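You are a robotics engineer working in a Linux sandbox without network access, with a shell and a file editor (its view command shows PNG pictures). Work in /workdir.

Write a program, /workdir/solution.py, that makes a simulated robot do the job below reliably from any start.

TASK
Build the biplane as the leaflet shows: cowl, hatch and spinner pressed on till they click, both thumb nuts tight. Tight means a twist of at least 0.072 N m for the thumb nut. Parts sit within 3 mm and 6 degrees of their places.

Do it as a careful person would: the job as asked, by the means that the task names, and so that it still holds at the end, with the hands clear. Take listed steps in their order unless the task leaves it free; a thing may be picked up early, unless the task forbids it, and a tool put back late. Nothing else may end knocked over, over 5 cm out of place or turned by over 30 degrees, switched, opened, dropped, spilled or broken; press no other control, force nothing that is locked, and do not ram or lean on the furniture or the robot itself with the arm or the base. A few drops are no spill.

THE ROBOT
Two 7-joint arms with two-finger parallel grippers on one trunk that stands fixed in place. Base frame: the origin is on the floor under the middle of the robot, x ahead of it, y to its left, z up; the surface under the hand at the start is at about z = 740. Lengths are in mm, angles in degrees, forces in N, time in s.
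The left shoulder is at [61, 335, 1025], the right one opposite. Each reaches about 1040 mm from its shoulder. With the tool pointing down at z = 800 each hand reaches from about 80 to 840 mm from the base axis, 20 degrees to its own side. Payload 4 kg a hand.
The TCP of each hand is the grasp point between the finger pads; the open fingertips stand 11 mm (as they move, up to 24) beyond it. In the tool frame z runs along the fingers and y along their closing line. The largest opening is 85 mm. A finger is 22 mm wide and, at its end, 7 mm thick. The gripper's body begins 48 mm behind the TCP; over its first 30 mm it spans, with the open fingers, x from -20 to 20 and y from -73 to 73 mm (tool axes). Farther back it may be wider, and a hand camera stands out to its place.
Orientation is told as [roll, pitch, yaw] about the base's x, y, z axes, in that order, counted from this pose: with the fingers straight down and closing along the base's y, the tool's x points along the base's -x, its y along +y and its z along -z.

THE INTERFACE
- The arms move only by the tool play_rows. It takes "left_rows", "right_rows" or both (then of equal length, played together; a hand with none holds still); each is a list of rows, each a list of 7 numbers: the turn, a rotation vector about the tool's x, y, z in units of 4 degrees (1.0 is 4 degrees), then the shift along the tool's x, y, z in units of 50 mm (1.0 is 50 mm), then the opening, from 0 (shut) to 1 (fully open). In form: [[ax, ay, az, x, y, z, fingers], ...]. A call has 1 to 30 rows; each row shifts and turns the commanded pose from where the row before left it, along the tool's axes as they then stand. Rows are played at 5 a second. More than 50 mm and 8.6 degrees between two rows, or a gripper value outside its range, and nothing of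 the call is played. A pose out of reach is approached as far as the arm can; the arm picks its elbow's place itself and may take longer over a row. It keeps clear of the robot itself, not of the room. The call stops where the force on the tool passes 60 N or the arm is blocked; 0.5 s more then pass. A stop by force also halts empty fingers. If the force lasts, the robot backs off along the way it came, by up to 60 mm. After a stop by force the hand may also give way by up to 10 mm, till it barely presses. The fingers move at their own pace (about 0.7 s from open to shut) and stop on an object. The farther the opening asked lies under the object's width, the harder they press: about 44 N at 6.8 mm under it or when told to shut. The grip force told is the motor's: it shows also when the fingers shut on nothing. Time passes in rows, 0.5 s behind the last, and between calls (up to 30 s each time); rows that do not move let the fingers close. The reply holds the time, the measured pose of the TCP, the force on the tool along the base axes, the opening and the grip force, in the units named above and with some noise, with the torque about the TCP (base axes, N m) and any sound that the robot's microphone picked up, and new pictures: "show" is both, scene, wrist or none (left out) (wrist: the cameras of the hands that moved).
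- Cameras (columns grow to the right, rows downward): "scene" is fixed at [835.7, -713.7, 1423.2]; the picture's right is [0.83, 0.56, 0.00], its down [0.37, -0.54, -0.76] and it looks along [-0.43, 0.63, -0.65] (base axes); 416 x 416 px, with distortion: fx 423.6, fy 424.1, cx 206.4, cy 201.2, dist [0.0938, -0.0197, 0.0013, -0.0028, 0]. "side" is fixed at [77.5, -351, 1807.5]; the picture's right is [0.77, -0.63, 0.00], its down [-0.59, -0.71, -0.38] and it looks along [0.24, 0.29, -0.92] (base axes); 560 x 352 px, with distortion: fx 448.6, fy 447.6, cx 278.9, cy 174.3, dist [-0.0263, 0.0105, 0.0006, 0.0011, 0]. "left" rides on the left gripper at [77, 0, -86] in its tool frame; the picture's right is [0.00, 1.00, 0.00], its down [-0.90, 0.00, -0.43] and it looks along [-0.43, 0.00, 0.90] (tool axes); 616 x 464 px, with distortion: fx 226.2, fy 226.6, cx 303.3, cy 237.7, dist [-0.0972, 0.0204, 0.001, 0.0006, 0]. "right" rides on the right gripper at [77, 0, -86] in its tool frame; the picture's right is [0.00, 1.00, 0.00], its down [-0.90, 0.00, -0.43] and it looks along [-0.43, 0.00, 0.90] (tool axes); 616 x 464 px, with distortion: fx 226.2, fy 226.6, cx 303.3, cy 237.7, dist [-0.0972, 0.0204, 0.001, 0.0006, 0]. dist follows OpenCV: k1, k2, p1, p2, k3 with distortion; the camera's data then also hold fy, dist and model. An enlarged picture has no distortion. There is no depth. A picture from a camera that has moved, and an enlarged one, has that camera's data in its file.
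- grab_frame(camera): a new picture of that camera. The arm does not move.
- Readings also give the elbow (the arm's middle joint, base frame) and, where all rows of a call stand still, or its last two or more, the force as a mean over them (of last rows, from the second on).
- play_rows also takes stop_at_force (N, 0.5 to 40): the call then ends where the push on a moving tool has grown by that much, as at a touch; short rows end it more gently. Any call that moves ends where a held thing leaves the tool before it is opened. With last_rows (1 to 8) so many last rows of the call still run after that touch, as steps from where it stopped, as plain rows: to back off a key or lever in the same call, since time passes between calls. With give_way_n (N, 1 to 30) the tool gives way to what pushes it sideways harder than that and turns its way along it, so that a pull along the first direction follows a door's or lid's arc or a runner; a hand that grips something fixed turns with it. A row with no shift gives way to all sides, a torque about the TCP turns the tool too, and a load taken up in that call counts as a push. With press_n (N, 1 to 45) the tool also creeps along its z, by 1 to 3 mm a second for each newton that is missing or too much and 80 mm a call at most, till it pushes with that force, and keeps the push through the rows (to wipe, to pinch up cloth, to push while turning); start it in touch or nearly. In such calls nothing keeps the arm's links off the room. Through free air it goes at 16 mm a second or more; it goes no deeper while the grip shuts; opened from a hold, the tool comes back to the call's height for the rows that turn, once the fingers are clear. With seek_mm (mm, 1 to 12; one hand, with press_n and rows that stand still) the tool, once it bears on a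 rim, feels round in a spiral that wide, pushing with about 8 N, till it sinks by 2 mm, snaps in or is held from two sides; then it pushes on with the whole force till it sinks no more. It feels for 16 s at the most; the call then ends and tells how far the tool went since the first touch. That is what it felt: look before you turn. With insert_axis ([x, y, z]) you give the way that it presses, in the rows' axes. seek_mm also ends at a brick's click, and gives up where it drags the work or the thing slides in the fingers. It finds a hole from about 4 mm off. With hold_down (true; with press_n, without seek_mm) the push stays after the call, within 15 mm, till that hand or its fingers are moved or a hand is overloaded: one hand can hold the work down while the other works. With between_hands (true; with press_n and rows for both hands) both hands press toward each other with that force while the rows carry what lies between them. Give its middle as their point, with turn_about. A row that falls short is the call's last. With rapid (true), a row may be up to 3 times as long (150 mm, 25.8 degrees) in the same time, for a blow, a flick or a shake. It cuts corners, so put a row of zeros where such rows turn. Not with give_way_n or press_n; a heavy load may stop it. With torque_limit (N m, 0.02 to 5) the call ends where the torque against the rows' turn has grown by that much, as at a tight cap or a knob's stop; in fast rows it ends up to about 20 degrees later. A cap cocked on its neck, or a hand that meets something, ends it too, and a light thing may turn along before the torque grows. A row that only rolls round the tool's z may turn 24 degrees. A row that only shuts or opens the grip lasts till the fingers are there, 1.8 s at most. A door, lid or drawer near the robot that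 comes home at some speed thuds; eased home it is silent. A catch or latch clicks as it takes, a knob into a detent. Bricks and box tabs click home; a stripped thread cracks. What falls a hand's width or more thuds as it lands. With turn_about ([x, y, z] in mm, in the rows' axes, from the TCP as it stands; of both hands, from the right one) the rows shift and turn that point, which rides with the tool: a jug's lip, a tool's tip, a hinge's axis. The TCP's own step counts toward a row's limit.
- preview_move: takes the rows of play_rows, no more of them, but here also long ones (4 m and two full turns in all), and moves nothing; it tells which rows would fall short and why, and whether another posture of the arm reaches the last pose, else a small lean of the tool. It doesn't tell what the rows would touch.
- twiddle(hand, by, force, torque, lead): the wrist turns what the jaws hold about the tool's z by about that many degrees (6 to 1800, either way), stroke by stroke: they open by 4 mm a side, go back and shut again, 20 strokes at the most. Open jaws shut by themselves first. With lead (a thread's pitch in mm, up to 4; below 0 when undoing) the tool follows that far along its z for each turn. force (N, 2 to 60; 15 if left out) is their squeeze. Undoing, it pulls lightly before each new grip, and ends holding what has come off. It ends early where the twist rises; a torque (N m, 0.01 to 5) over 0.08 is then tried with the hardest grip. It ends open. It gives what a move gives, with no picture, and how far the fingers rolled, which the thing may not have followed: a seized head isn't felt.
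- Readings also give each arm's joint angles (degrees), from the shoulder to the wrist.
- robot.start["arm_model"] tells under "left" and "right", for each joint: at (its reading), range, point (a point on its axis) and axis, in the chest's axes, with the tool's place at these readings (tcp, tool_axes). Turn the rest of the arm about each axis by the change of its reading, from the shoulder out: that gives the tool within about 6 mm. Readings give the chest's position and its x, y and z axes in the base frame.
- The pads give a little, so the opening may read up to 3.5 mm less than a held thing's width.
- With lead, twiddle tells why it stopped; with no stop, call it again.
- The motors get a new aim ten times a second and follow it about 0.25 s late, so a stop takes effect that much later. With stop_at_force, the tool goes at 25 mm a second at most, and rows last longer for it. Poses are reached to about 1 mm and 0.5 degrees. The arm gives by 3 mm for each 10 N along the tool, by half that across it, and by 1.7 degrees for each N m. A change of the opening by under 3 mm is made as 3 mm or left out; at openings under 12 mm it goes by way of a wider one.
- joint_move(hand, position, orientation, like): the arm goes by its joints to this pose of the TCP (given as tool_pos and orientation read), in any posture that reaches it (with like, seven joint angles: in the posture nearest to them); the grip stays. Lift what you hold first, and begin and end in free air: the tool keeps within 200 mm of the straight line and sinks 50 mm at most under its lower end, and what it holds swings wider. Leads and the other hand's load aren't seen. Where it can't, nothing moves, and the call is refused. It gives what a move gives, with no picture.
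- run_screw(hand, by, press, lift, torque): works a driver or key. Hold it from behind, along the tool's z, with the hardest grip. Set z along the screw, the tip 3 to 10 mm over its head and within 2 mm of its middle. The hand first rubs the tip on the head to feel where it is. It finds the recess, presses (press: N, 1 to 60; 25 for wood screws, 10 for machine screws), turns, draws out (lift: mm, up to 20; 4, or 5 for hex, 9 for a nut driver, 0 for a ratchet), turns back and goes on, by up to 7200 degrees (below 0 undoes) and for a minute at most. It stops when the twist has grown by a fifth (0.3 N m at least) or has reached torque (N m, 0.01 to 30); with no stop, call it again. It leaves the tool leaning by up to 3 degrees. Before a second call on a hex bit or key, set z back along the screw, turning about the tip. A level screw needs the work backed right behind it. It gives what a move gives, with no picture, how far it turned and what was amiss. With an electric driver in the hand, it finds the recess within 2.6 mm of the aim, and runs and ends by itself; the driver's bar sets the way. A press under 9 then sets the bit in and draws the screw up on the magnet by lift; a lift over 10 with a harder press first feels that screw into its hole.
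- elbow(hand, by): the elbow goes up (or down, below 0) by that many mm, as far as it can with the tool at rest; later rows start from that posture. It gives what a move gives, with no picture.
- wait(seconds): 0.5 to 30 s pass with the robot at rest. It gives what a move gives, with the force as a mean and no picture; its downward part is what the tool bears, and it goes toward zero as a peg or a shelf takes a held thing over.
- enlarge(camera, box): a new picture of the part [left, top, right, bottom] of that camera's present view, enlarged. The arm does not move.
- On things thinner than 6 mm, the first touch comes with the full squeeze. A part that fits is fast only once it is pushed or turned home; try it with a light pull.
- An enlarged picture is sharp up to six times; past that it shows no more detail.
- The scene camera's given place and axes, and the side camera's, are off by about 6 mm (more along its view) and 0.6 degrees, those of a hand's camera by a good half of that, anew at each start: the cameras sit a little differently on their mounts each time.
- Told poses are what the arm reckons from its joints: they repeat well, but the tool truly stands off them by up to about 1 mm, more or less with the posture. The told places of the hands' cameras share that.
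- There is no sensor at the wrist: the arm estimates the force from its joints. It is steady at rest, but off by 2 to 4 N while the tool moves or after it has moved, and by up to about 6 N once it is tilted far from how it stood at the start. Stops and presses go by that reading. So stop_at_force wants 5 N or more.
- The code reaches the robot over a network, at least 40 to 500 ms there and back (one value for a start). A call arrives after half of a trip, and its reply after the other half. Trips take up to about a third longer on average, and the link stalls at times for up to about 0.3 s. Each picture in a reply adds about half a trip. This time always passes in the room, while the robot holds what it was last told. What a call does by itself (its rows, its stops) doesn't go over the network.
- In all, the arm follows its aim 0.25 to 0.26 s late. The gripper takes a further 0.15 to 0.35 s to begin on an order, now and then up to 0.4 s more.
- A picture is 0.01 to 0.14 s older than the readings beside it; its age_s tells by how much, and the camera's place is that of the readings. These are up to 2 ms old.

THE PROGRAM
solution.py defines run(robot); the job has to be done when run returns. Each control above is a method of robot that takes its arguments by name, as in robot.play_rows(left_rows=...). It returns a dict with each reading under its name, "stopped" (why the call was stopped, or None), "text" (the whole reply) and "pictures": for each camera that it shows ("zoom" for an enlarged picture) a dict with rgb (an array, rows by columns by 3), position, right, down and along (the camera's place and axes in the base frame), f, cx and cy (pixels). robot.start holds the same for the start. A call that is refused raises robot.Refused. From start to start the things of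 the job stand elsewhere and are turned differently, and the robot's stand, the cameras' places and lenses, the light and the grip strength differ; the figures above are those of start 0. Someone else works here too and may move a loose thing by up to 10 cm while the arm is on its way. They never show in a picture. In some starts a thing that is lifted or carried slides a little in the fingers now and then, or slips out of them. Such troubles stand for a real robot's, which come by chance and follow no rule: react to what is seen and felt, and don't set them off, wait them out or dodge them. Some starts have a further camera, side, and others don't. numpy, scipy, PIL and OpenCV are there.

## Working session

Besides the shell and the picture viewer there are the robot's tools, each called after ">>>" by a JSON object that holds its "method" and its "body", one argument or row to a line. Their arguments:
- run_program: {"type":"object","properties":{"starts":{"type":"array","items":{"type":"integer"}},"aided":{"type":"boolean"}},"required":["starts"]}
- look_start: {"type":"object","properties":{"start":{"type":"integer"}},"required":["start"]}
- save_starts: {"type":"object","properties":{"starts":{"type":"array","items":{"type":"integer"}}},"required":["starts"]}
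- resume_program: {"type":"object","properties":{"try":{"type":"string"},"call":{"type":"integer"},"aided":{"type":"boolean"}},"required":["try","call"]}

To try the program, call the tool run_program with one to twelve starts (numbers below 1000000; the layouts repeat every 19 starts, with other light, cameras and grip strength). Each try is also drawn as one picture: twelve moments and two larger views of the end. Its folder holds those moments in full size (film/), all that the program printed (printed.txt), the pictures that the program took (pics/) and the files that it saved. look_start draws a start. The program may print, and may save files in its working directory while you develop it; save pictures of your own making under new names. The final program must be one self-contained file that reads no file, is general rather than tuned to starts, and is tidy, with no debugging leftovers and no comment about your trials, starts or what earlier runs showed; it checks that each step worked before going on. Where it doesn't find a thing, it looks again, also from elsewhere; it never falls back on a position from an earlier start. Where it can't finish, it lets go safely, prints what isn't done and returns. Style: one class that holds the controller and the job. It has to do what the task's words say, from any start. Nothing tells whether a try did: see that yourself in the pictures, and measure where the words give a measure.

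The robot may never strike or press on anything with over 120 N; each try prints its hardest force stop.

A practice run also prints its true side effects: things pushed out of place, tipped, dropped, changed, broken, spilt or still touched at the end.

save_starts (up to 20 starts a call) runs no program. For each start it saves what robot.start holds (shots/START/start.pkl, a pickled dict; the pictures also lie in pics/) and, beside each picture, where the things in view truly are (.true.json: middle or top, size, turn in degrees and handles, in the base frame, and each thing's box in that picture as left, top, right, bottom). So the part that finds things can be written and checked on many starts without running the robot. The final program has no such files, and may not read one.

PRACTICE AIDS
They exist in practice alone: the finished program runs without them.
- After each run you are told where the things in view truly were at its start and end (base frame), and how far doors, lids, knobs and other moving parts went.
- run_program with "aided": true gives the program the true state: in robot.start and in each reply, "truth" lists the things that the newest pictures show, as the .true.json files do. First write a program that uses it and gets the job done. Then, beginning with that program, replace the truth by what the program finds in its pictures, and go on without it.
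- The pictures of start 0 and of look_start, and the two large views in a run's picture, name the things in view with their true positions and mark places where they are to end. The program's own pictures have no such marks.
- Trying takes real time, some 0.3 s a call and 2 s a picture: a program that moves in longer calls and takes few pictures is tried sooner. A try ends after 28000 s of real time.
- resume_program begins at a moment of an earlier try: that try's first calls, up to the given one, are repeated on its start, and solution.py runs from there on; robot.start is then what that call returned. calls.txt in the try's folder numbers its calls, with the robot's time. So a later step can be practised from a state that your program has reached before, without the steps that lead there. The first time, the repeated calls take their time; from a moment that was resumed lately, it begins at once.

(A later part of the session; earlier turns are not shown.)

```bash
cd /workdir && cat src/b_motion.py src/c_vision.py
```

```text
class BiplaneBuilder:
    """The controller and the job.  A step that goes wrong raises a RuntimeError, and is tried anew."""

    def __init__(self, robot):
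        self.robot = robot
        self.reading = robot.start
        self.aim = {hand: self.tool(hand) for hand in HANDS}
        self.opening = {hand: FULL_OPENING for hand in HANDS}
        self.wide = {hand: robot.start["pictures"][hand] for hand in HANDS}
        self.told_mount = {hand: inv(self.tool(hand)) @ self.camera_pose(self.wide[hand]) for hand in HANDS}
        self.mount_error = {hand: np.eye(4) for hand in HANDS}
        self.board = None       # the board's pose
        self.plane = None       # the same for the fuselage, which has some play on the board
        self.poses = {}         # where the parts that are not in a hand were last seen
        self.held = {}          # hand: Load
        self.mounted = []
        self.clicked = False

    @staticmethod
    def require(condition, complaint):
        if not condition:
            raise RuntimeError(complaint)

    @staticmethod
    def other(hand):
        return "right" if hand == "left" else "left"

    # ------------------------------------------------------------------------------- moving

    def tool(self, hand):
        roll, pitch, yaw = self.reading[hand + "_orientation"]
        return frame(*self.reading[hand + "_tool_pos"], yaw, pitch, roll) @ DOWN

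    def width(self, hand):
        return self.reading[hand + "_grip_width"]

    def force(self, hand):
        return np.array(self.reading[hand + "_ft_force"])

    def wait(self, seconds=0.5):
        self.reading = self.robot.wait(seconds=seconds)

    def rows(self, hand, start, goal, step=40.0, turn=8.0, spin=None):
        """Rows along a straight line, turning by spin about the vertical (the short way if None)."""
        if spin is None:
            spin = wrap(heading(goal @ DOWN) - heading(start @ DOWN))
        lean = to_step(inv(frame(yaw=spin) @ start) @ goal)[3:]
        shift = goal[:3, 3] - start[:3, 3]
        count = int(max(1, np.ceil(norm(shift) / step), np.ceil((abs(spin) + norm(lean)) / turn)))
        rows, before = [], start
        for share in np.arange(1, count + 1) / count:
            pose = frame(yaw=spin * share) @ start @ from_step(np.r_[0, 0, 0, lean * share])
            pose[:3, 3] = start[:3, 3] + shift * share
            change = to_step(inv(before) @ pose)
            rows.append([*(change[3:] / 4).tolist(), *(change[:3] / 50).tolist(),
                         self.opening[hand] / FULL_OPENING])
            before = pose
        return rows

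    def play(self, hand, rows, goal, **options):
        """Plays rows that end at goal; False if the hand was stopped or fell short."""
        for first in range(0, len(rows), 30):
            self.reading = self.robot.play_rows(**{hand + "_rows": rows[first:first + 30]}, **options)
            self.clicked |= "snap" in (self.reading.get("heard") or "")
            if self.reading["stopped"]:
                break
        miss = to_step(inv(goal) @ self.tool(hand))
        arrived = not self.reading["stopped"] and norm(miss[:3]) < 20 and norm(miss[3:]) < 5
        if not arrived:
            self.wait()
        self.aim[hand] = goal if arrived else self.tool(hand)
        if hand in self.held and self.width(hand) < self.held[hand].width / 2:
            raise RuntimeError(f"the {self.held.pop(hand).name} slipped out of the fingers")
        return arrived

    def move(self, hand, goal, step=40.0, **options):
        start = self.aim[hand]
        if self.play(hand, self.rows(hand, start, goal, step), goal, **options):
            return True
        way = goal[:3, 3] - start[:3, 3]
        if "stop_at_force" in options and norm(way) > 1:
            share = (self.tool(hand)[:3, 3] - start[:3, 3]) @ way / (way @ way)
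            self.aim[hand] = shifted(start, way * share)
        return False

    def rest(self, hand):
        """Lets a hand in free air come to rest, and learns from what it misses its aim by."""
        self.wait()
        miss = to_step(inv(self.aim[hand]) @ self.tool(hand))
        near = norm(miss[:3]) < 1.3 and norm(miss[3:]) < 0.6
        self.aim[hand] = self.aim[hand] @ from_step(miss * (0.5 if near else 1))

    def set_fingers(self, hand, width):
        self.opening[hand] = float(np.clip(width, 0, FULL_OPENING))
        self.play(hand, self.rows(hand, self.aim[hand], self.aim[hand]) * 3, self.aim[hand])

    def reaches(self, hand, legs):
        """Whether the arm can follow these (pose, spin) legs from where it is."""
        rows, start = [], self.aim[hand]
        for goal, spin in legs:
            rows += self.rows(hand, start, goal, 1000, 45, spin)
            start = goal
        try:
            return "fall short" not in self.robot.preview_move(**{hand + "_rows": rows})["text"]
        except self.robot.Refused:
            return False

    def bearing(self, hand, pose):
        """The direction of a pose from the foot of this hand's arm."""
        foot = self.robot.start["arm_model"][hand]["point"][0]
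        return np.degrees(np.arctan2(pose[1, 3] - foot[1], pose[0, 3] - foot[0]))

    def spins(self, hand, start, goal, roll):
        """The turns about the vertical that lead to goal, each with the last joint's expected angle."""
        short = wrap(heading(goal @ DOWN) - heading(start @ DOWN))
        swing = wrap(self.bearing(hand, goal) - self.bearing(hand, start))
        options = [(spin, roll + HANDS[hand] * (swing - spin)) for spin in (short, short - 360, short + 360)]
        options.sort(key=lambda option: max(abs(option[1]), 150) + abs(option[0]) / 12)
        return [option for option in options if abs(option[1]) < 250]

    def safe_height(self, hand):
        """The TCP's height at which the hand and its load pass over everything on the board."""
        below = 25.0
        if hand in self.held:
            name, pose, _ = self.held[hand]
            below = max(below, apply(pose, PARTS[name].shape.corners)[:, 2].max())
        return self.board[2, 3] + 128 + 22 + below

    def routes(self, hand, start, goal, roll):
        """The ways up, across and down to goal: their legs, and the last joint's expected angle."""
        height = self.safe_height(hand)
        above_start = raised(start, max(0, height - start[2, 3]))
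        above_goal = raised(goal, max(0, height - goal[2, 3]))
        return [([(above_start, None), (above_goal, spin), (goal, None)], end)
                for spin, end in self.spins(hand, start, goal, roll)]

    def route(self, hand, goal, then=(), later=None):
        """Legs to goal, from where the poses in then and, by another route, later can be reached too."""
        for legs, roll in self.routes(hand, self.aim[hand], goal, self.reading[hand + "_joint angles"][6]):
            near = legs + [(pose, None) for pose in then]
            if self.reaches(hand, near) and (later is None or any(
                    self.reaches(hand, near + more) for more, _ in self.routes(hand, near[-1][0], later, roll))):
                return legs
        return None

    def follow(self, hand, legs):
        rows, start = [], self.aim[hand]
        for goal, spin in legs:
            if spin or not np.allclose(start, goal):
                rows += self.rows(hand, start, goal, spin=spin)
            start = goal
        return self.play(hand, rows, start) if rows else True

    def travel(self, hand, goal, then=()):
        legs = self.route(hand, goal, then)
        return legs is not None and self.follow(hand, legs)

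    def park(self, hand):
        """Takes a hand out of the other's way, with its camera facing the board's middle."""
        side, height = HANDS[hand], self.board[2, 3] + 280
        place = frame(440, self.board[1, 3] / 2 + side * 440, height)
        if norm((self.aim[hand] - place)[:3, 3]) < 20:
            return True
        return any(self.travel(hand, place @ frame(yaw=yaw) @ DOWN)
                   for yaw in (-side * 90, heading(self.aim[hand] @ DOWN), 180))

    # ------------------------------------------------------------------------------- seeing

    @staticmethod
    def camera_pose(picture):
        left, _, right = np.linalg.svd(np.c_[picture["right"], picture["down"], picture["along"]])
        pose = frame(*picture["position"])
        pose[:3, :3] = left @ right
        return pose

    def view(self, hand, picture):
        lens = (picture["f"], picture.get("fy", picture["f"]), picture["cx"], picture["cy"],
                np.array(picture.get("dist", np.zeros(5)), float))
        rgb = cv2.GaussianBlur(picture["rgb"].astype(np.float32), (0, 0), 0.7)
        camera = self.camera_pose(picture)
        hands = [(hand_shape(round(self.width(each))), self.tool(each)) for each in HANDS]
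        hands += [(PARTS[name].shape, self.tool(each) @ pose) for each, (name, pose, _) in self.held.items()]
        return View(hand, rgb, camera, lens, camera @ inv(self.told_mount[hand]), self.width(hand), hands)

    def planned_view(self, hand, tool):
        """What a picture from this pose of the tool would be like, but for what it shows."""
        return self.view(hand, self.wide[hand])._replace(camera=tool @ self.told_mount[hand], tool=tool)

    def eye(self, view):
        return view.camera @ self.mount_error[view.hand]

    def project(self, view, points):
        fx, fy, cx, cy, (k1, k2, p1, p2, k3) = view.lens
        local = apply(inv(self.eye(view)), points)
        x, y = (local[..., i] / np.maximum(local[..., 2], 1) for i in (0, 1))
        r2 = np.minimum(x * x + y * y, 4)
        gain = 1 + r2 * (k1 + r2 * (k2 + r2 * k3))
        return np.stack([fx * (x * gain + 2 * p1 * x * y + p2 * (r2 + 2 * x * x)) + cx,
                         fy * (y * gain + 2 * p2 * x * y + p1 * (r2 + 2 * y * y)) + cy], axis=-1)

    def look(self, hand, points=None, margin=10.0):
        """A picture from a hand's camera, enlarged to hold these points with a margin round them."""
        if points is not None:
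            planned = self.planned_view(hand, self.tool(hand))
            around = np.asarray(points)[:, None] + box(*(-margin, margin) * 3)
            size = np.array(planned.rgb.shape[1::-1])
            pixels = np.clip(self.project(planned, around.reshape(-1, 3)), 0, size)
            per_mm = planned.lens[0] / norm(points - planned.camera[:3, 3], axis=1).min()
            share = max((np.ptp(pixels, axis=0) / size).max(), 1 / 6, per_mm / 3.5)     # the models are no finer
            if share < 0.8:
                corner = (pixels.min(axis=0) + pixels.max(axis=0) - size * share) / 2
                corner = np.clip(corner, 0, size * (1 - share))
                limits = [int(v) for v in np.r_[corner, corner + size * share]]
                return self.view(hand, self.robot.enlarge(camera=hand, box=limits)["pictures"]["zoom"])
        return self.view(hand, self.robot.grab_frame(camera=hand)["pictures"][hand])

    def viewpoint(self, hand, target, distance, yaw, tilt=0.0, inward=8.0):
        """The tool's pose from which its camera sees target, inward degrees off the fingers' direction."""
        pose = frame(yaw=yaw, pitch=-tilt) @ DOWN
        sight = apply(frame(pitch=-inward), (0, 0, distance))
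        pose[:3, 3] = target - apply(pose, self.told_mount[hand][:3, 3] + sight)
        return pose

    def scene(self, without=None):
        """The (shape, pose) of everything that is known to stand on the table, but for one part."""
        things = [(FUSELAGE, self.plane), (STANDS, self.board), (EASEL, self.board)]
        return things + [(PARTS[name].shape, pose) for name, pose in self.poses.items() if name != without]

    def in_the_way(self, view, what):
        """What may hide a part or the fuselage in a picture."""
        return [thing for thing in self.scene() + view.hands if thing[0] is not shape_of(what)]

    def edge_points(self, view, body, pose, others, spacing):
        """Points on the edges of a shape that the picture should show, and the edges' directions."""
        edges = [body.edges]
        for cloud in body.rounds:
            pixels = self.project(view, apply(pose, cloud)).astype(np.float32)
            edges.append(line(cloud[cv2.convexHull(pixels, returnPoints=False)[:, 0]], True))
        edges = np.concatenate(edges)
        ends = self.project(view, apply(pose, edges))
        lengths = np.minimum(norm(ends[:, 1] - ends[:, 0], axis=1), 900)
        reach = np.cumsum(lengths)
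        along = np.arange(spacing / 2, reach[-1], spacing)
        which = np.searchsorted(reach, along)
        directions = edges[which, 1] - edges[which, 0]
        points = edges[which, 1] - directions * ((reach[which] - along) / lengths[which])[:, None]
        world, eye = apply(pose, points), self.eye(view)
        pixels = self.project(view, world)
        keep = ((pixels > 4) & (pixels < np.array(view.rgb.shape[1::-1]) - 5)).all(axis=1)
        keep &= (world - eye[:3, 3]) @ eye[:3, 2] > 20
        keep[keep] = ~hidden(world[keep], eye[:3, 3], [(body, pose)] + others)
        return points[keep], (directions / norm(directions, axis=1)[:, None])[keep]

    def edge_profiles(self, view, points, directions, pose, pivot, reach):
        """Across each edge point: the picture's contrast at every half pixel up to reach, and how many
        pixels the point moves that way for each of the six steps of the pose about the pivot."""
        world = apply(pose, points)
        pixels = self.project(view, world)
        slopes = np.stack([self.project(view, world + 0.01 * axis) - pixels for axis in np.eye(3)], axis=2) / 0.01
        along = np.einsum("nij,nj->ni", slopes, directions @ pose[:3, :3].T)
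        along /= norm(along, axis=1)[:, None] + 1e-9
        across = along[:, ::-1] * (1, -1)
        per_mm = np.einsum("ni,nij->nj", across, slopes)
        per_radian = np.cross(world - pivot[:3, 3], per_mm)
        jacobian = np.c_[per_mm @ pivot[:3, :3], np.radians(per_radian @ pivot[:3, :3])]
        offsets = np.arange(-2 * reach - 2, 2 * reach + 3) / 2
        colours = 0
        for aside in (-1.5, 0, 1.5):
            grid = ((pixels + aside * along)[:, None] + across[:, None] * offsets[:, None]).astype(np.float32)
            colours += cv2.remap(view.rgb, grid, None, cv2.INTER_CUBIC, borderMode=cv2.BORDER_REPLICATE) / 3
        colours = 255 * (np.maximum(colours, 0) / 255) ** 0.7
        return norm(colours[:, 4:] - colours[:, :-4], axis=2), jacobian

    @staticmethod
    def best_step(contrast, jacobian, spread):
        """The step, likely within spread, that lays most edge points on contrast."""
        random = np.random.default_rng(0)
        contrast = np.sqrt(np.minimum(contrast, 50))
        middle, width = contrast.shape[1] // 2, norm(jacobian * spread, axis=1).mean()
        steps = np.r_[np.zeros((1, 6)), random.normal(size=(1500, 6)) * spread]
        for share in (0.3, 0.2, 0.13, 0.08, 0.05, 0.03):
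            smooth = gaussian_filter1d(contrast, np.clip(share * width, 1, 6), axis=1)
            columns = np.clip(np.rint(2 * steps @ jacobian.T).astype(int) + middle, 0, 2 * middle)
            merit = smooth[np.arange(len(smooth)), columns].mean(axis=1)
            merit -= 0.03 * ((steps / spread) ** 2).sum(axis=1)
            best = steps[np.argsort(-merit)[:24]]
            steps = np.r_[best, np.repeat(best, 25, axis=0) + random.normal(size=(600, 6)) * spread * share]
        return best[0]

    @staticmethod
    def nearest_edges(contrast):
        """For each profile the place of the contrast peak near its middle, in pixels, and its height."""
        reach = contrast.shape[1] // 2
        peaks = (contrast[:, 1:-1] >= contrast[:, 2:]) & (contrast[:, 1:-1] > contrast[:, :-2])
        merit = np.sqrt(contrast[:, 1:-1]) * peaks * np.exp(-(np.arange(1 - reach, reach) / reach) ** 2)
        column = merit.argmax(axis=1) + 1
        a, b, c = (contrast[np.arange(len(column)), column + i] for i in (-1, 0, 1))
        offset = column - reach + np.clip((a - c) / 2 / np.minimum(a - 2 * b + c, -1e-6), -0.5, 0.5)
        return offset / 2, b * peaks.any(axis=1)

    def fit(self, views, what, guess, spread, pivot=None):
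        """The pose of a part or of the "fuselage".  spread says how far off the guess may be:
        in mm along and degrees about the axes of the pivot, which is the guess itself if None."""
        body = shape_of(what)
        pivot = guess if pivot is None else pivot
        spread = np.array(spread, float)
        others = [self.in_the_way(view, what) for view in views]
        step, pose = np.zeros(6), guess

        def sample(spacing):
            found = [(view, *self.edge_points(view, body, pose, things, spacing))
                     for view, things in zip(views, others)]
            return [entry for entry in found if len(entry[1])]

        def measure(samples, reach):
            centre = pivot @ frame(*step[:3])
            results = [self.edge_profiles(*entry, pose, centre, reach) for entry in samples]
            return [np.concatenate(column) for column in zip(*results)]

        for stage, reach in enumerate((None, 4, 3, 2, 2, 2)):
            if stage in (0, 1, 3):
                samples = sample(4 if stage else 8)
                if sum(len(entry[1]) for entry in samples) < 15:
                    return Fit(guess, 0.0, np.inf)
            if reach is None:
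                reach = int(np.clip(3 * norm(measure(samples, 1)[1] * spread, axis=1).max(), 6, 80))
                step = self.best_step(*measure(samples, reach), spread)
            else:
                contrast, jacobian = measure(samples, reach)
                offset, height = self.nearest_edges(contrast)
                weight = np.clip((height - 4) / 25, 0, 1) / (1 + (3 * offset / reach) ** 2) ** 2
                per_mm = norm(jacobian[:, :3], axis=1)      # neighbouring points share the model's errors
                weight *= np.minimum(0.4 / per_mm, 1) / (0.1 + (0.15 * per_mm) ** 2)
                information = jacobian.T @ (jacobian * weight[:, None]) + np.diag(spread ** -2.0)
                step = step + np.linalg.solve(information, jacobian.T @ (weight * offset) - step / spread ** 2)
            pose = pivot @ from_step(step) @ inv(pivot) @ guess
        score = float(np.mean((np.abs(offset) < 1.2) & (height > 7)))
        return Fit(pose, score, np.sqrt(np.diag(inv(information))[:2].max()))

    def silhouettes(self, view, things, margin):
        """A mask of the pixels that the (shape, pose) things cover, with a margin in mm."""
        mask, eye = np.zeros(view.rgb.shape[:2], np.uint8), self.eye(view)
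        for cloud in [apply(pose, cloud) for body, pose in things for cloud in body.bodies]:
            depth = (cloud - eye[:3, 3]) @ eye[:3, 2]
            if depth.min() > 5:
                hull = cv2.convexHull(self.project(view, cloud).astype(np.int32))
                cv2.fillConvexPoly(mask, hull, 1)
                cv2.polylines(mask, [hull], True, 1, int(2 + 2 * margin * view.lens[0] / depth.mean()))
        return mask

    def plan_view(self, view, pose, xs, ys):
        """The picture as it falls on the x-y plane of a pose, and where it shows that plane."""
        grid = np.stack([*np.meshgrid(xs, ys, indexing="ij"), np.zeros((len(xs), len(ys)))], axis=-1)
        world, eye = apply(pose, grid), self.eye(view)
        pixels = self.project(view, world).astype(np.float32)
        seen = ((pixels > 1) & (pixels < np.array(view.rgb.shape[1::-1]) - 2)).all(axis=-1)
        seen &= (world - eye[:3, 3]) @ eye[:3, 2] > 0.5 * norm(world - eye[:3, 3], axis=-1)
        seen &= cv2.remap(self.silhouettes(view, view.hands, 4), pixels, None, cv2.INTER_NEAREST) == 0
        return cv2.remap(view.rgb, pixels, None, cv2.INTER_LINEAR), seen

    # ------------------------------------------------------------- finding the board and cameras

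    def match_board(self, views, height):
        """The board's rough pose, from the pattern of its yellow wings, and how well that matches."""
        cell, span = 5.0, np.arange(-500, 500.1, 5.0)
        xs, ys = np.arange(-200, 1300, cell), np.arange(-1000, 1000, cell)
        votes = np.zeros((len(xs), len(ys)), np.float32)
        for view in views:
            rgb, seen = self.plan_view(view, frame(z=height + 18), xs, ys)
            red, green, blue = np.moveaxis(rgb + 6, -1, 0)
            votes += seen * np.where((green > 1.9 * blue) & (red > green) & (red < 1.7 * green), 1, -1)
        wings = [apply(part.stand, part.shape.corners)[:, :2] for name, part in PARTS.items()
                 if "wing" in name or name == "tailplane"]

        def match(yaw):
            pattern = np.zeros((len(span), len(span)), np.uint8)
            for corners in wings:
                cells = (corners @ frame(yaw=yaw)[:2, :2].T - span[0]) / cell
                cv2.fillConvexPoly(pattern, cv2.convexHull(np.rint(cells[:, ::-1]).astype(np.int32)), 1)
            border = cv2.dilate(pattern, np.ones((7, 7), np.uint8)) - pattern
            merit = cv2.matchTemplate(np.sign(votes), pattern - border.astype(np.float32), cv2.TM_CCORR)
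            i, j = np.unravel_index(merit.argmax(), merit.shape)
            return merit[i, j] / (pattern + border).sum(), yaw, xs[i] - span[0], ys[j] - span[0]

        rough = max(match(yaw) for yaw in range(-180, 180, 4))[1]
        merit, yaw, x, y = max(match(yaw) for yaw in rough + np.arange(-3, 3.1, 0.5))
        return frame(x, y, height, yaw), merit

    def find_board(self):
        height = MAT_HEIGHT
        views = [self.view(hand, self.wide[hand]) for hand in HANDS]
        for x in (None, 520, 380, 650):
            if x is not None:
                for hand, side in HANDS.items():
                    self.travel(hand, frame(x, side * 220, height + 380) @ DOWN)
                views = [self.look(hand) for hand in HANDS]
            self.board, merit = self.match_board(views, height)
            self.plane = self.board
            if merit > 0.45:
                self.poses = {name: self.board @ part.stand for name, part in PARTS.items()
                              if part.stand is not None}
                return True
        return False

    def calibrate(self, hand):
        """Finds how the camera really sits on the hand, and the board's pose, from several views of
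        the fuselage."""
        side = HANDS[hand]
        self.park(self.other(hand))
        sightings = []
        for yaw, tilt in ((30, 0), (120, 0), (210, 0), (120, 28), (30, 28), (90, -12), (180, 20)):
            if len(sightings) == 5:
                break
            target = apply(self.board, (30, 0, 70))
            yaw = self.bearing(hand, self.board) + side * (yaw + 20)
            if not self.travel(hand, self.viewpoint(hand, target, 260, yaw, tilt)):
                continue
            self.wait()
            view = self.look(hand, apply(self.board, box(-66, 150, -30, 30, 60, 112)), 5)
            fit = self.fit([view], "fuselage", self.board, (5, 5, 5, 0.6, 0.6, 1.2))
            if fit.score > 0.6:
                sightings.append((view.camera, inv(self.eye(view)) @ fit.pose))
                self.solve_mount(hand, sightings)
        return len(sightings) >= 3

    def solve_mount(self, hand, sightings):
        def level(x):
            return frame(*x[6:])

        def misfit(x):
            errors = [to_step(inv(level(x)) @ camera @ from_step(x[:6]) @ seen) / (0.3, 0.3, 0.3, 0.1, 0.1, 0.1)
                      for camera, seen in sightings]
            return np.r_[np.ravel(errors), x[:6] / (4, 4, 4, 0.5, 0.5, 0.5), (x[8] - MAT_HEIGHT) / 0.4]

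        start = np.r_[to_step(self.mount_error[hand]), self.board[:3, 3], heading(self.board)]
        solution = least_squares(misfit, start, loss="soft_l1", f_scale=2).x
        self.mount_error[hand] = from_step(solution[:6])
        change = level(solution) @ inv(self.board)
        self.poses = {name: change @ pose for name, pose in self.poses.items()}
        self.board = self.plane = level(solution)
```

```bash
cd /workdir && cat src/d_search.py src/f_job.py
```

```text
    # ------------------------------------------------------------------- finding parts that lie loose

    def ground(self, point):
        """The height of the mat or the table under a point."""
        x, y, _ = apply(inv(self.board), point)
        return self.board[2, 3] + (0 if -151 < x < 205 and abs(y) < 410 else TABLE_Z)

    def nearer_hands(self, point):
        return sorted(HANDS, key=lambda hand: -HANDS[hand] * (point[1] - self.board[1, 3] / 2))

    def rays(self, view, pixels):
        """The directions of pixels in their camera's frame, one unit deep."""
        fx, fy, cx, cy, distortion = view.lens
        matrix = np.array([[fx, 0, cx], [0, fy, cy], [0, 0, 1]])
        flat = cv2.undistortPoints(np.array(pixels, float).reshape(-1, 1, 2), matrix, distortion)[:, 0]
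        return np.c_[flat, np.ones(len(flat))]

    def tints(self, view):
        """For each pixel the nearest of the TINTS, with the mat and the table as the measure of the light."""
        logs = np.log(cv2.GaussianBlur(view.rgb, (0, 0), 0.6) + 4)
        colours = logs[..., ::2] - logs[..., 1:2]
        columns, rows = np.mgrid[4:colours.shape[1]:12, 4:colours.shape[0]:12].reshape(2, -1)
        eye = inv(self.board) @ self.eye(view)
        rays = self.rays(view, np.c_[columns, rows]) @ eye[:3, :3].T
        x, y, _ = (eye[:3, 3] - rays * eye[2, 3] / rays[:, 2:]).T
        outside = np.maximum(np.abs(x - 27) - 178, np.abs(y) - 410)
        casts = colours[rows, columns] - np.where(outside[:, None] < 0, TINTS["mat"], TINTS["table"])
        bare = (outside < 25) & (self.silhouettes(view, self.scene() + view.hands, 2)[rows, columns] == 0)
        cast = np.median(casts[bare] if bare.any() else casts, axis=0)
        return np.array(list(TINTS))[norm(colours[:, :, None] - cast - list(TINTS.values()), axis=3).argmin(axis=2)]

    def blobs(self, view, name, per_mm):
        """The outlines of the patches that have a part's colours and are not accounted for, and a mask of
        what could not be told from that part."""
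        own = PARTS[name].shape.tints.split("|")[0].split()
        tints = self.tints(view)
        known = [thing for thing in self.scene() + view.hands
                 if thing[0] is not EASEL and set(own) & set(thing[0].tints.split())]
        known = self.silhouettes(view, known, 1.5)
        mask = np.isin(tints, own).astype(np.uint8) * (1 - known)
        for operation, size in ((cv2.MORPH_OPEN, max(3, int(2.2 * per_mm))), (cv2.MORPH_CLOSE, int(2 + per_mm))):
            mask = cv2.morphologyEx(mask, operation, cv2.getStructuringElement(cv2.MORPH_ELLIPSE, (size | 1,) * 2))
        outlines = cv2.findContours(mask, cv2.RETR_EXTERNAL, cv2.CHAIN_APPROX_NONE)[0]
        return [outline[:, 0] for outline in outlines], known

    def candidates(self, view, name):
        """The places that a picture from high above suggests for a part, the likeliest first."""
        eye, found = self.eye(view), []
        for outline in self.blobs(view, name, 0.6)[0]:
            rays = self.rays(view, outline) @ eye[:3, :3].T
            points = eye[:3, 3] + rays * (self.board[2, 3] + 8 - eye[2, 3]) / np.minimum(rays[:, 2:], -0.1)
            (x, y), radius = cv2.minEnclosingCircle(points[:, :2].astype(np.float32))
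            spot = np.array([x, y, self.board[2, 3] + 8])
            along, across, _ = apply(inv(self.board), spot)
            outside = max(abs(along - 27) - 178, abs(across) - 410, 0)
            size = 2 * radius / size_of(name)
            if 0.4 < size < 1.6 and outside < (120 if along > 0 else 45):
                found.append((abs(np.log(size)) + outside / 60, spot))
        return [spot for _, spot in sorted(found, key=lambda entry: entry[0])]

    def outline_planes(self, view, name, spot):
        """Planes through the camera that touch the part seen at a spot: outward normals and offsets."""
        eye = self.eye(view)
        per_mm = view.lens[0] / norm(spot - eye[:3, 3])
        outlines, unclear = self.blobs(view, name, per_mm)
        centre, size = self.project(view, spot), size_of(name) * per_mm
        outlines = [outline for outline in outlines if 0.3 * size < np.ptp(outline, axis=0).max() < 1.5 * size
                    and norm(outline.mean(axis=0) - centre) < size / 2 + 15 * per_mm]
        if not outlines:
            return np.zeros((0, 4))
        outline = max(outlines, key=lambda o: cv2.contourArea(o) ** 0.5 - norm(o.mean(axis=0) - centre) / 2)
        unclear |= self.silhouettes(view, view.hands, 1.5)
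        unclear[[0, -1]] = unclear[:, [0, -1]] = 1
        unclear = cv2.dilate(unclear, np.ones((7, 7), np.uint8))
        ways = ring((0, 0, 0), 1, count=20)[:, :2]
        extents = self.rays(view, outline)[:, :2] @ ways.T
        normals = np.c_[ways, -extents.max(axis=0)] @ eye[:3, :3].T
        normals /= norm(normals, axis=1)[:, None]
        columns, rows = outline[extents.argmax(axis=0)].T
        return np.c_[normals, normals @ eye[:3, 3]][unclear[rows, columns] == 0]

    def guesses(self, name, planes, turns, level, count):
        """The few poses, with one of these turns each, that best fill the outline planes."""
        planes = np.r_[planes, [(0, 0, -0.3, -0.3 * level)]]
        corners = PARTS[name].shape.corners
        corners = corners[ConvexHull(corners).vertices]
        slack = planes[:, 3] - (planes[:, :3] @ turns @ corners.T).max(axis=2)
        places = np.linalg.lstsq(planes[:, :3], slack.T, rcond=None)[0].T
        poses = []
        for i in np.argsort(np.abs(places @ planes[:, :3].T - slack).mean(axis=1))[:300]:
            pose = frame(*places[i])
            pose[:3, :3] = turns[i]
            if len(poses) < count and all(turn_between(name, pose, known) > 20 for known in poses):
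                poses.append(pose)
        return poses

    def recognise(self, views, name, spot):
        """The best fit of a part near a spot: at rest on the mat or the table, or else leaning."""
        planes = np.concatenate([self.outline_planes(view, name, spot) for view in views])
        if len(planes) < 8:
            return Fit(None, 0.0, np.inf)
        level, fits = self.ground(spot), []
        for posture in postures(name):
            turns = np.array([(frame(yaw=yaw) @ posture)[:3, :3] for yaw in range(0, 360, 6)])
            for guess in self.guesses(name, planes, turns, level, 3):
                middle = apply(guess, middle_of(name))
                guess[2, 3] = self.ground(middle) + posture[2, 3]
                fits.append(self.fit(views, name, guess, (2.5, 2.5, 0.5, 0.6, 0.6, 6), frame(*middle)))
        best = max(fits, key=lambda fit: fit.score)
        if best.score < 0.75:
            for guess in self.guesses(name, planes, Rotation.random(4000, 0).as_matrix(), level, 14):
                fit = self.fit(views, name, guess, (2, 2, 2, 7, 7, 7), frame(*apply(guess, middle_of(name))))
                fits.append(fit._replace(score=fit.score - 0.08))
        return max(fits, key=lambda fit: fit.score)

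    def examine(self, name, spot):
        """Looks at a spot from two sides, and takes note of the part if it is there."""
        for hand in self.nearer_hands(spot):
            self.park(self.other(hand))
            self.opening[hand] = FULL_OPENING
            views, used = [], []
            for turn in (0, 90, 180, 45, 135, -45, 225, -90):
                yaw = self.bearing(hand, frame(*spot)) + HANDS[hand] * (turn + 20)
                tool = self.viewpoint(hand, spot, max(305, 1.2 * size_of(name)), yaw, 0, 26)
                blind = hidden(spot[None] + (0, 0, 4), self.planned_view(hand, tool).camera[:3, 3], self.scene()[:2])
                if (len(views) < 2 and all(abs(wrap(turn - each)) > 80 for each in used) and not blind[0]
                        and clearance(apply(tool, hand_points(FULL_OPENING)), self.scene()) >= 20
                        and self.travel(hand, tool)):
                    self.wait()
                    views.append(self.look(hand, [spot], 0.4 * size_of(name) + 16))
                    used.append(turn)
                    if not len(self.outline_planes(views[0], name, spot)):
                        return False
            if views:
                fit = self.recognise(views, name, spot)
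                if fit.score >= GOOD_FIT:
                    self.poses[name] = fit.pose
                return fit.score >= GOOD_FIT
        return False

    def missing(self):
        return [name for name in PARTS if name not in self.poses]

    def search(self, side=-1):
        """Looks over the board from one place after another, till the places of all parts are known."""
        tried = []
        for x, y, yaw in ((30, 210, 0), (20, 230, 180), (30, 60, 60), (30, 330, 270)):
            for sign in (side, -side):
                hand = "left" if sign > 0 else "right"
                tool = self.viewpoint(hand, apply(self.board, (x, sign * y, 0)), 400, sign * yaw, 0, 8)
                if not self.missing():
                    return
                self.park(self.other(hand))
                self.opening[hand] = FULL_OPENING
                if not self.travel(hand, tool):
                    continue
                self.wait()
                view = self.look(hand)
                for name in self.missing():
                    for spot in self.candidates(view, name)[:3]:
                        if sum(name == each and norm(spot - place) < 15 for each, place in tried) < 2:
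                            if self.examine(name, spot):
                                break
                            tried.append((name, spot))

    # ------------------------------------------------------------------------------------ the job

    def check_seat(self, hand, name, watched):
        """Looks whether a part that has been let go sits in its place."""
        self.rest(hand)
        views, seat = self.sight(hand, name, self.poses[name], watched)
        seat = min((seat @ turn for turn in PARTS[name].alike), key=lambda pose: norm(pose - self.poses[name]))
        middle = frame(*apply(seat, middle_of(name)))
        fit = self.fit(views, name, seat, (1.5, 1.5, 1.5, 2, 2, 2), middle)
        if fit.score < GOOD_FIT:
            fit = self.fit(views, name, seat, (4, 4, 4, 6, 6, 6), middle)
        if fit.score < GOOD_FIT:
            del self.poses[name]
            raise RuntimeError(f"the {name} is not to be seen on the plane")
        self.poses[name] = fit.pose
        off = norm(apply(fit.pose, middle_of(name)) - middle[:3, 3])
        self.require(off < 3 and turn_between(name, fit.pose, seat) < 5, f"the {name} does not sit in its place")

    def attempt(self, name):
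        """One go at a part: it is put on the plane or, if it lies badly for that, laid down better."""
        self.search()
        self.require(name in self.poses, f"the {name} is not to be found")
        choice = self.choose(name, self.plans_to_seat(name, self.poses[name]))
        if choice is None:
            choice = self.choose(name, self.plans_to_mat(name, self.poses[name]))
            if choice is None:
                del self.poses[name]
                raise RuntimeError(f"no hand can get at the {name}")
            hand, plan, legs = choice
            self.pick(hand, name, plan, legs)
            self.lay_down(hand, plan.target)
            return
        hand, plan, legs = choice
        self.pick(hand, name, plan, legs)
        watched = self.insert(hand, plan)
        if PARTS[name].thread:
            self.screw_down(hand)
        else:
            self.release(hand)
        self.withdraw(hand)
        self.check_seat(hand, name, watched)
        self.mounted.append(name)

    def clear_hands(self):
        """Lays down what a hand still holds, and takes both hands away from the work."""
        for hand in sorted(HANDS, key=lambda each: each in self.held):
            if hand in self.held:
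                name, pose, _ = self.held[hand]
                lying = self.tool(hand) @ pose
                spot = self.free_spot(name, lying[:3, 3])
                targets = [spot @ frame(yaw=yaw) @ posture @ turn for posture in postures(name)
                           for yaw in range(0, 360, 30) for turn in PARTS[name].alike]
                targets.sort(key=lambda target: norm((target - lying)[:3, :3]))
                fitting = (each for each in targets if self.room(name, each @ inv(pose), self.width(hand), 0))
                self.lay_down(hand, next(fitting, targets[0]))
            elif self.tool(hand)[2, 3] < self.safe_height(hand):
                self.set_fingers(hand, max(self.opening[hand], self.width(hand) + 6))
                self.withdraw(hand)
            self.park(hand)

    def mount(self, name):
        for _ in range(9):
            try:
                if self.held:
                    self.clear_hands()
                self.attempt(name)
            except (RuntimeError, self.robot.Refused) as trouble:
                print(f"{name}: {trouble}")
                if not self.held:
                    self.clear_hands()
            if name in self.mounted:
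                return True
        return False

    def build(self):
        if self.find_board() and all(self.calibrate(hand) for hand in HANDS):
            for name in PARTS:
                if not self.mount(name):
                    break
            for hand in list(self.held):
                self.release(hand)
            self.clear_hands()
        else:
            print("The board is not to be made out.")
        left = [name for name in PARTS if name not in self.mounted]
        print("Not done: " + ", ".join(left) if left else "The biplane is built.")


def run(robot):
    BiplaneBuilder(robot).build()
```

```bash
cd /workdir && cat src/e_handle.py
```

```text
    # ---------------------------------------------------------------------------- taking a part

    def corners(self, name, pose):
        return apply(pose, PARTS[name].shape.corners)

    def room(self, name, tool, width, margin):
        """By how much the fingers can open round a part of this width; 0 if the hand does not fit."""
        things = self.scene(name) + [(GROUND, self.board)]

        def fits(opening):
            return clearance(apply(tool, hand_points(min(round(opening), FULL_OPENING))), things, 3) >= margin

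        return next((gap for gap in (16, 10, 6) if fits(width + gap)), 0) if fits(width) else 0

    def plans(self, name, lying, target, most_lean=62.0, facing=None):
        """The ways to take a part as it lies and bring it to a target, best first.  facing is the side of
        the hand on which its camera had best be there."""
        part = PARTS[name]
        grips = [grip._replace(cost=grip.cost + 25 * (hold is not part.holds[0]))
                 for hold in part.holds for grip in grips_on(hold)]
        tools, costs = np.array([grip.tool for grip in grips]), np.array([grip.cost for grip in grips])
        options = []
        for before, after in product(part.alike, part.alike if facing is not None else ONE_WAY):
            leans = [np.degrees(np.arccos(np.clip(-(pose @ tools)[:, 2, 2], -1, 1)))
                     for pose in (lying @ before, target @ after)]
            cost = costs + 0.4 * sum(leans)
            if facing is not None:
                cost = cost + 10 * (1 - (target @ after @ tools)[:, :3, 0] @ facing)
            options += [(cost[i], grips[i], lying @ before, target @ after)
                        for i in np.flatnonzero((leans[0] < 62) & (leans[1] < most_lean))]
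        options.sort(key=lambda option: option[0])
        rooms, offered = {}, []

        def room(tool, width, margin):
            key = (tool.round(1) + 0).tobytes(), margin
            if key not in rooms:
                rooms[key] = self.room(name, tool, width, margin)
            return rooms[key]

        for margin, least in ((2.0, 10), (0.9, 6)):
            for _, grip, pose, end in options:
                turns = np.r_[pose @ grip.tool, end @ grip.tool][:, :3]
                if any(np.abs(turns - each).max() < 0.1 for each in offered):
                    continue
                gap = room(end @ grip.tool, grip.width, 0.9) and room(pose @ grip.tool, grip.width, margin)
                if gap >= least:
                    offered.append(turns)
                    yield Plan(grip, pose, end, gap)

    def plans_to_seat(self, name, lying):
        part = PARTS[name]
        facing = (part.holds[0].pose @ DOWN)[:3, 0]
        if part.thread:     # so that the other camera sees the nut between the fingers
            facing = (0, HANDS[self.nearer_hands(lying[:3, 3])[0]], 0)
        most_lean = 1 if part.thread else 31 if part.click else 62
        return self.plans(name, lying, self.plane @ part.seat, most_lean, self.board[:3, :3] @ facing)

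    def free_spot(self, name, near):
        """A place on the mat with much room round it, not far from a point."""
        things = self.scene(name)
        spots = [apply(self.board, (x, y, 0)) for x in range(-100, 161, 20) for y in range(-340, 341, 20)]
        return frame(*max(spots, key=lambda spot: clearance([spot + (0, 0, 5)], things, 60 + size_of(name) / 2)
                          - 0.08 * norm(spot - near)))

    def plans_to_mat(self, name, lying):
        """The ways to lay a part down elsewhere, in the postures that bring it nearest to being mounted."""
        spot = self.free_spot(name, lying[:3, 3])
        up = lying[2, :3]

        def distance(posture):
            ready = next(self.plans_to_seat(name, spot @ posture), None) is not None
            same = min(angle_between(up, (posture @ turn)[2, :3]) for turn in PARTS[name].alike) < 20
            return angle_between(posture[2, :3], (0, 0, 1)) + (0 if ready else 400 if same else 200)

        for posture in sorted(postures(name), key=distance):
            ways = [self.plans(name, lying, spot @ frame(yaw=yaw) @ posture) for yaw in range(0, 360, 90)]
            for plans in islice(zip_longest(*ways), 6):
                yield from filter(None, plans)

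    def choose(self, name, plans):
        """The first plan that an arm can follow, with that hand and its route; None if there is none."""
        hands = self.nearer_hands(self.poses[name][:3, 3])
        while batch := list(islice(plans, 8)):
            for hand, plan in product(hands, batch):
                self.park(self.other(hand))
                grasp = plan.pose @ plan.grip.tool
                legs = self.route(hand, grasp @ frame(z=-45), [grasp], plan.target @ plan.grip.tool)
                if legs:
                    return hand, plan, legs
        return None

    def pick(self, hand, name, plan, legs):
        """Takes a part by a plan, after a last look at it from close by."""
        part, grip = PARTS[name], plan.grip
        self.opening[hand] = min(grip.width + plan.gap, FULL_OPENING)
        self.require(self.follow(hand, legs), "the arm did not get to the part")
        self.rest(hand)
        view = self.look(hand, self.corners(name, plan.pose))
        fit = self.fit([view], name, plan.pose, (2.5, 2.5, 0.3, 0.5, 0.5, 3), frame(*apply(plan.pose, middle_of(name))))
        del self.poses[name]
        self.require(fit.score >= GOOD_FIT, f"the {name} is not where it was")
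        grasp = fit.pose @ grip.tool
        self.move(hand, grasp @ frame(z=-35))
        if not self.move(hand, grasp, 4, stop_at_force=8):
            self.poses = {each: pose for each, pose in self.poses.items()
                          if each in self.mounted or PARTS[each].stand is not None}
            raise RuntimeError(f"the fingers met something on their way to the {name}")
        self.set_fingers(hand, 0)
        self.require(max(1.5, grip.width - 4) < self.width(hand) < grip.width + 4, f"the fingers missed the {name}")
        x, _, z = (inv(self.tool(hand)) @ grasp)[:3, 3]
        self.held[hand] = Load(name, frame(x, 0, z) @ inv(grip.tool), self.width(hand))
        places = [self.plane @ part.seat] + ([self.board @ part.stand] if part.way == AFT else [])
        if any(norm((fit.pose - place)[:3, 3]) < part.depth + 3 for place in places):
            self.move(hand, shifted(self.aim[hand], self.board[:3, :3] @ part.way * -max(18, part.depth + 4)), 3)
        self.move(hand, raised(self.aim[hand], 24), 4)

    # --------------------------------------------------------------------------- putting a part on

    def push(self, hand, goal):
        """Creeps to goal; False if it touched something on the way."""
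        distance = norm(goal[:3, 3] - self.aim[hand][:3, 3])
        return self.move(hand, goal, max(1.0, distance / 29), stop_at_force=TOUCH)

    def press(self, hand, goal, way, limit):
        """Presses on step by step until a click is heard; gives up at the limit, in N, or past the goal."""
        idle, step = self.force(hand), 2.0 if way[2] < -0.5 else 0.7
        for _ in range(30):
            if self.clicked or (idle - self.force(hand)) @ way > limit or (self.tool(hand) - goal)[:3, 3] @ way > 4:
                break
            self.move(hand, shifted(self.aim[hand], way * step))

    def carrier(self, name):
        """The pose of the thing that takes a part, and the part's seat in that thing's frame."""
        part = PARTS[name]
        if part.onto in PARTS:
            return self.poses[part.onto], inv(PARTS[part.onto].seat) @ part.seat
        return self.plane, part.seat

    def move_plane(self, pose):
        """Takes note of where the fuselage was seen; beyond its play, the board has slid with it."""
        pose = frame(*pose[:2, 3], self.board[2, 3], heading(pose))
        slid = norm((pose - self.board)[:2, 3]) > 5
        change = pose @ inv(self.plane)
        for name in self.poses if slid else self.mounted:
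            self.poses[name] = change @ self.poses[name]
        self.plane, self.board = pose, change @ self.board if slid else self.board

    def watch(self, hand, name, pose, seat):
        """Brings this free hand's camera to where it sees from the side a part that the other hand is to
        take from its pose to its seat; False if it cannot."""
        other = self.other(hand)
        body = hand_shape(round(self.width(other)), None)
        busy = [(body, self.tool(other)), (body, seat @ inv(pose) @ self.tool(other)), (PARTS[name].shape, pose)]
        options = []
        for swing, tilt in product((0, 25, -25), (22, 8)):
            yaw = heading(self.board) + HANDS[hand] * (swing - 90)
            tool = self.viewpoint(hand, apply(pose, middle_of(name)), 310, yaw, tilt, 38)
            view = self.planned_view(hand, tool)
            seen, _ = self.edge_points(view, PARTS[name].shape, pose, self.in_the_way(view, name), 1)
            if clearance(apply(tool, hand_points(FULL_OPENING)), busy + self.scene()) >= 20:
                options.append((len(seen) * (1 - abs(swing) / 200) * (1 + tilt / 60), tool))
        self.opening[hand] = FULL_OPENING
        options.sort(key=lambda option: -option[0])
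        return any(self.travel(hand, tool) for _, tool in options)

    def look_at_seat(self, hand, name, pose):
        """A picture of a part and of the edges that lie nearest to its seat, both lengthwise and across."""
        onto, (stood, offset) = PARTS[name].onto, self.carrier(name)
        view = self.planned_view(hand, self.tool(hand))
        points, directions = self.edge_points(view, shape_of(onto), stood, self.in_the_way(view, onto), 1)
        order = np.argsort(norm(points - apply(offset, middle_of(name)), axis=1))
        marks = [points[order[np.abs(directions[order, axis]) > 0.8][:80]] for axis in (0, 1)]
        return self.look(hand, np.r_[self.corners(name, pose), apply(stood, np.concatenate(marks))], 6)

    def sight(self, hand, name, pose, watched):
        """Pictures of a part at or near its seat, and that seat, all as this hand's arm reckons places."""
        onto, (stood, offset) = PARTS[name].onto, self.carrier(name)
        views = [self.look_at_seat(each, name, pose) for each in (hand, self.other(hand))[:1 + watched]]
        for play in (1.5, 6):
            fits = [self.fit([view], onto, stood, (play, play, height, 0.3, 0.3, play / 3), stood @ offset)
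                    for view, height in zip(views, (0.4, 0.8))]
            sure = [fit.score >= GOOD_FIT and fit.doubt < 0.5 for fit in fits]
            if any(sure):
                break
        self.require(any(sure), f"the {onto} is not to be seen in its place")
        stood = fits[sure.index(True)].pose
        if all(sure) and watched:
            views[1] = views[1]._replace(camera=stood @ inv(fits[1].pose) @ views[1].camera)
        if onto in PARTS:
            self.poses[onto] = stood
        else:
            self.move_plane(stood)
        return views, stood @ offset

    def measure_load(self, hand, views):
        """Finds how the part really lies in the fingers, where it may have slid or turned."""
        load, tool = self.held[hand], views[0].tool
        pads = tool @ frame(z=fingertip(load.width) - 6)
        fits = [self.fit(views, load.name, tool @ load.pose, (2, 0.4, 2, 0.4, 3, 0.4), pads)]
        if fits[0].score < 0.78:
            for turn in (0, -14, 14, -30, 30):
                guess = pads @ frame(pitch=turn) @ inv(pads) @ tool @ load.pose
                fit = self.fit(views, load.name, guess, (5, 0.5, 5, 0.8, 7, 0.8), pads)
                fits.append(fit._replace(score=fit.score - 0.04))
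        best = max(fits, key=lambda fit: fit.score)
        self.require(best.score >= GOOD_FIT - 0.08, f"the {load.name} cannot be made out in the fingers")
        self.held[hand] = load._replace(pose=inv(tool) @ best.pose)

    def carrier_gave_way(self, hand, name, watched):
        """Whether a part has tipped the plane instead of going into its slot."""
        onto, (stood, offset) = PARTS[name].onto, self.carrier(name)
        views = [self.look_at_seat(hand, name, stood @ offset)]
        fit = self.fit(views, onto, stood, (0.6, 1.5, 0.5, 2.5, 0.3, 0.5), self.plane)
        return fit.score < GOOD_FIT or ((stood - fit.pose) @ offset)[2, 3] > 2.5

    def feed(self, hand, goal, watched):
        """Puts the part in from just before its seat; False if it did not go home."""
        name = self.held[hand].name
        part = PARTS[name]
        way = self.board[:3, :3] @ part.way
        for distance in (5, 2):
            self.rest(hand)
            self.move(hand, shifted(goal, -way * (part.depth + distance)), 2)
        self.rest(hand)
        self.clicked = False
        self.push(hand, shifted(goal, way * (-1 if part.yields else 4 - part.thread)))
        if part.click and (goal - self.tool(hand))[:3, 3] @ way < 6:
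            self.press(hand, goal, way, part.click)
        left = (goal - self.tool(hand))[:3, 3] @ way
        self.move(hand, shifted(goal, -way * left), 5)
        if part.click:
            return self.clicked
        if part.yields and self.carrier_gave_way(hand, name, watched):
            return False
        return left - part.thread < (2.2 if part.way == DOWNWARD else 4) and (left > 1.5 or not part.thread)

    def insert(self, hand, plan):
        """Lines the part up by both cameras and puts it in, anew and a little aside if it does not go."""
        name = self.held[hand].name
        part = PARTS[name]
        way = self.board[:3, :3] @ part.way
        turn = inv(self.plane @ part.seat) @ plan.target
        across = self.board[:3, :3] @ np.eye(3)[:, np.array(part.way) == 0]
        lookout = shifted(plan.target @ inv(self.held[hand].pose),
                          self.board[:3, :3] @ part.aside - way * (part.depth + 12))
        self.require(self.travel(hand, lookout), "the arm did not get to the plane")
        watched = self.watch(self.other(hand), name, lookout @ self.held[hand].pose, plan.target)
        for nudge in ((0, 0), (0, 0), (1.3, 0), (-1.3, 0), (0, 1.3), (0, -1.3)):
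            self.rest(hand)
            views, seat = self.sight(hand, name, self.tool(hand) @ self.held[hand].pose, watched)
            self.measure_load(hand, views)
            goal = shifted(seat @ turn @ inv(self.held[hand].pose), across @ nudge)
            self.require(self.room(name, goal, self.width(hand) - 4, -1), f"the {name} lies askew in the fingers")
            hover = shifted(goal, -way * (part.depth + 8))
            above = raised(hover, max(0, lookout[2, 3] - hover[2, 3]))
            self.require(self.follow(hand, [(above, None), (hover, None)]), "the arm did not get to the seat")
            if self.feed(hand, goal, watched):
                return watched
            self.move(hand, hover, 3)
            self.follow(hand, [(above, None), (lookout, None)])
        raise RuntimeError(f"the {name} does not go home")

    def release(self, hand):
        load = self.held.pop(hand)
        self.poses[load.name] = self.tool(hand) @ load.pose
        self.set_fingers(hand, load.width + np.clip(self.room(load.name, self.tool(hand), load.width, 0.5), 6, 10))

    def withdraw(self, hand):
        self.move(hand, self.aim[hand] @ frame(z=-45), 8)

    def screw_down(self, hand):
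        """Runs a nut down its stud, till the wrist has felt the full twist twice in a row."""
        load, start = self.held.pop(hand), self.aim[hand]
        self.poses[load.name] = start @ load.pose
        turned, stops = 0.0, 0
        for _ in range(12):
            self.reading = self.robot.twiddle(hand=hand, by=90 if stops else 720, force=15, torque=TIGHT, lead=PITCH)
            self.aim[hand], self.opening[hand] = self.tool(hand), load.width + 9
            turned += float(self.reading.get("fingers rolled") or 0)
            stopped = self.reading["stopped"] or ""
            stops = stops + 1 if "torque" in stopped else 0
            if stops == 2 or "nothing" in stopped:
                break
            sunk = min(turned / 360 * PITCH, PARTS[load.name].thread)
            spin = heading(self.tool(hand) @ DOWN) - heading(start @ DOWN)
            self.move(hand, start @ frame(z=sunk, yaw=-spin), 2)
        self.require(stops == 2, f"the {load.name} does not get tight")

    def lay_down(self, hand, target):
        """Lowers what the hand holds onto the mat, lets go and looks how it has come to lie."""
        name = self.held[hand].name
        goal = target @ inv(self.held[hand].pose)
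        self.require(self.travel(hand, raised(goal, 25), [goal]), "the arm did not get to a free place")
        self.rest(hand)
        self.push(hand, raised(goal, -4))
        self.release(hand)
        self.withdraw(hand)
        del self.poses[name]
        self.examine(name, apply(target, middle_of(name)))
```

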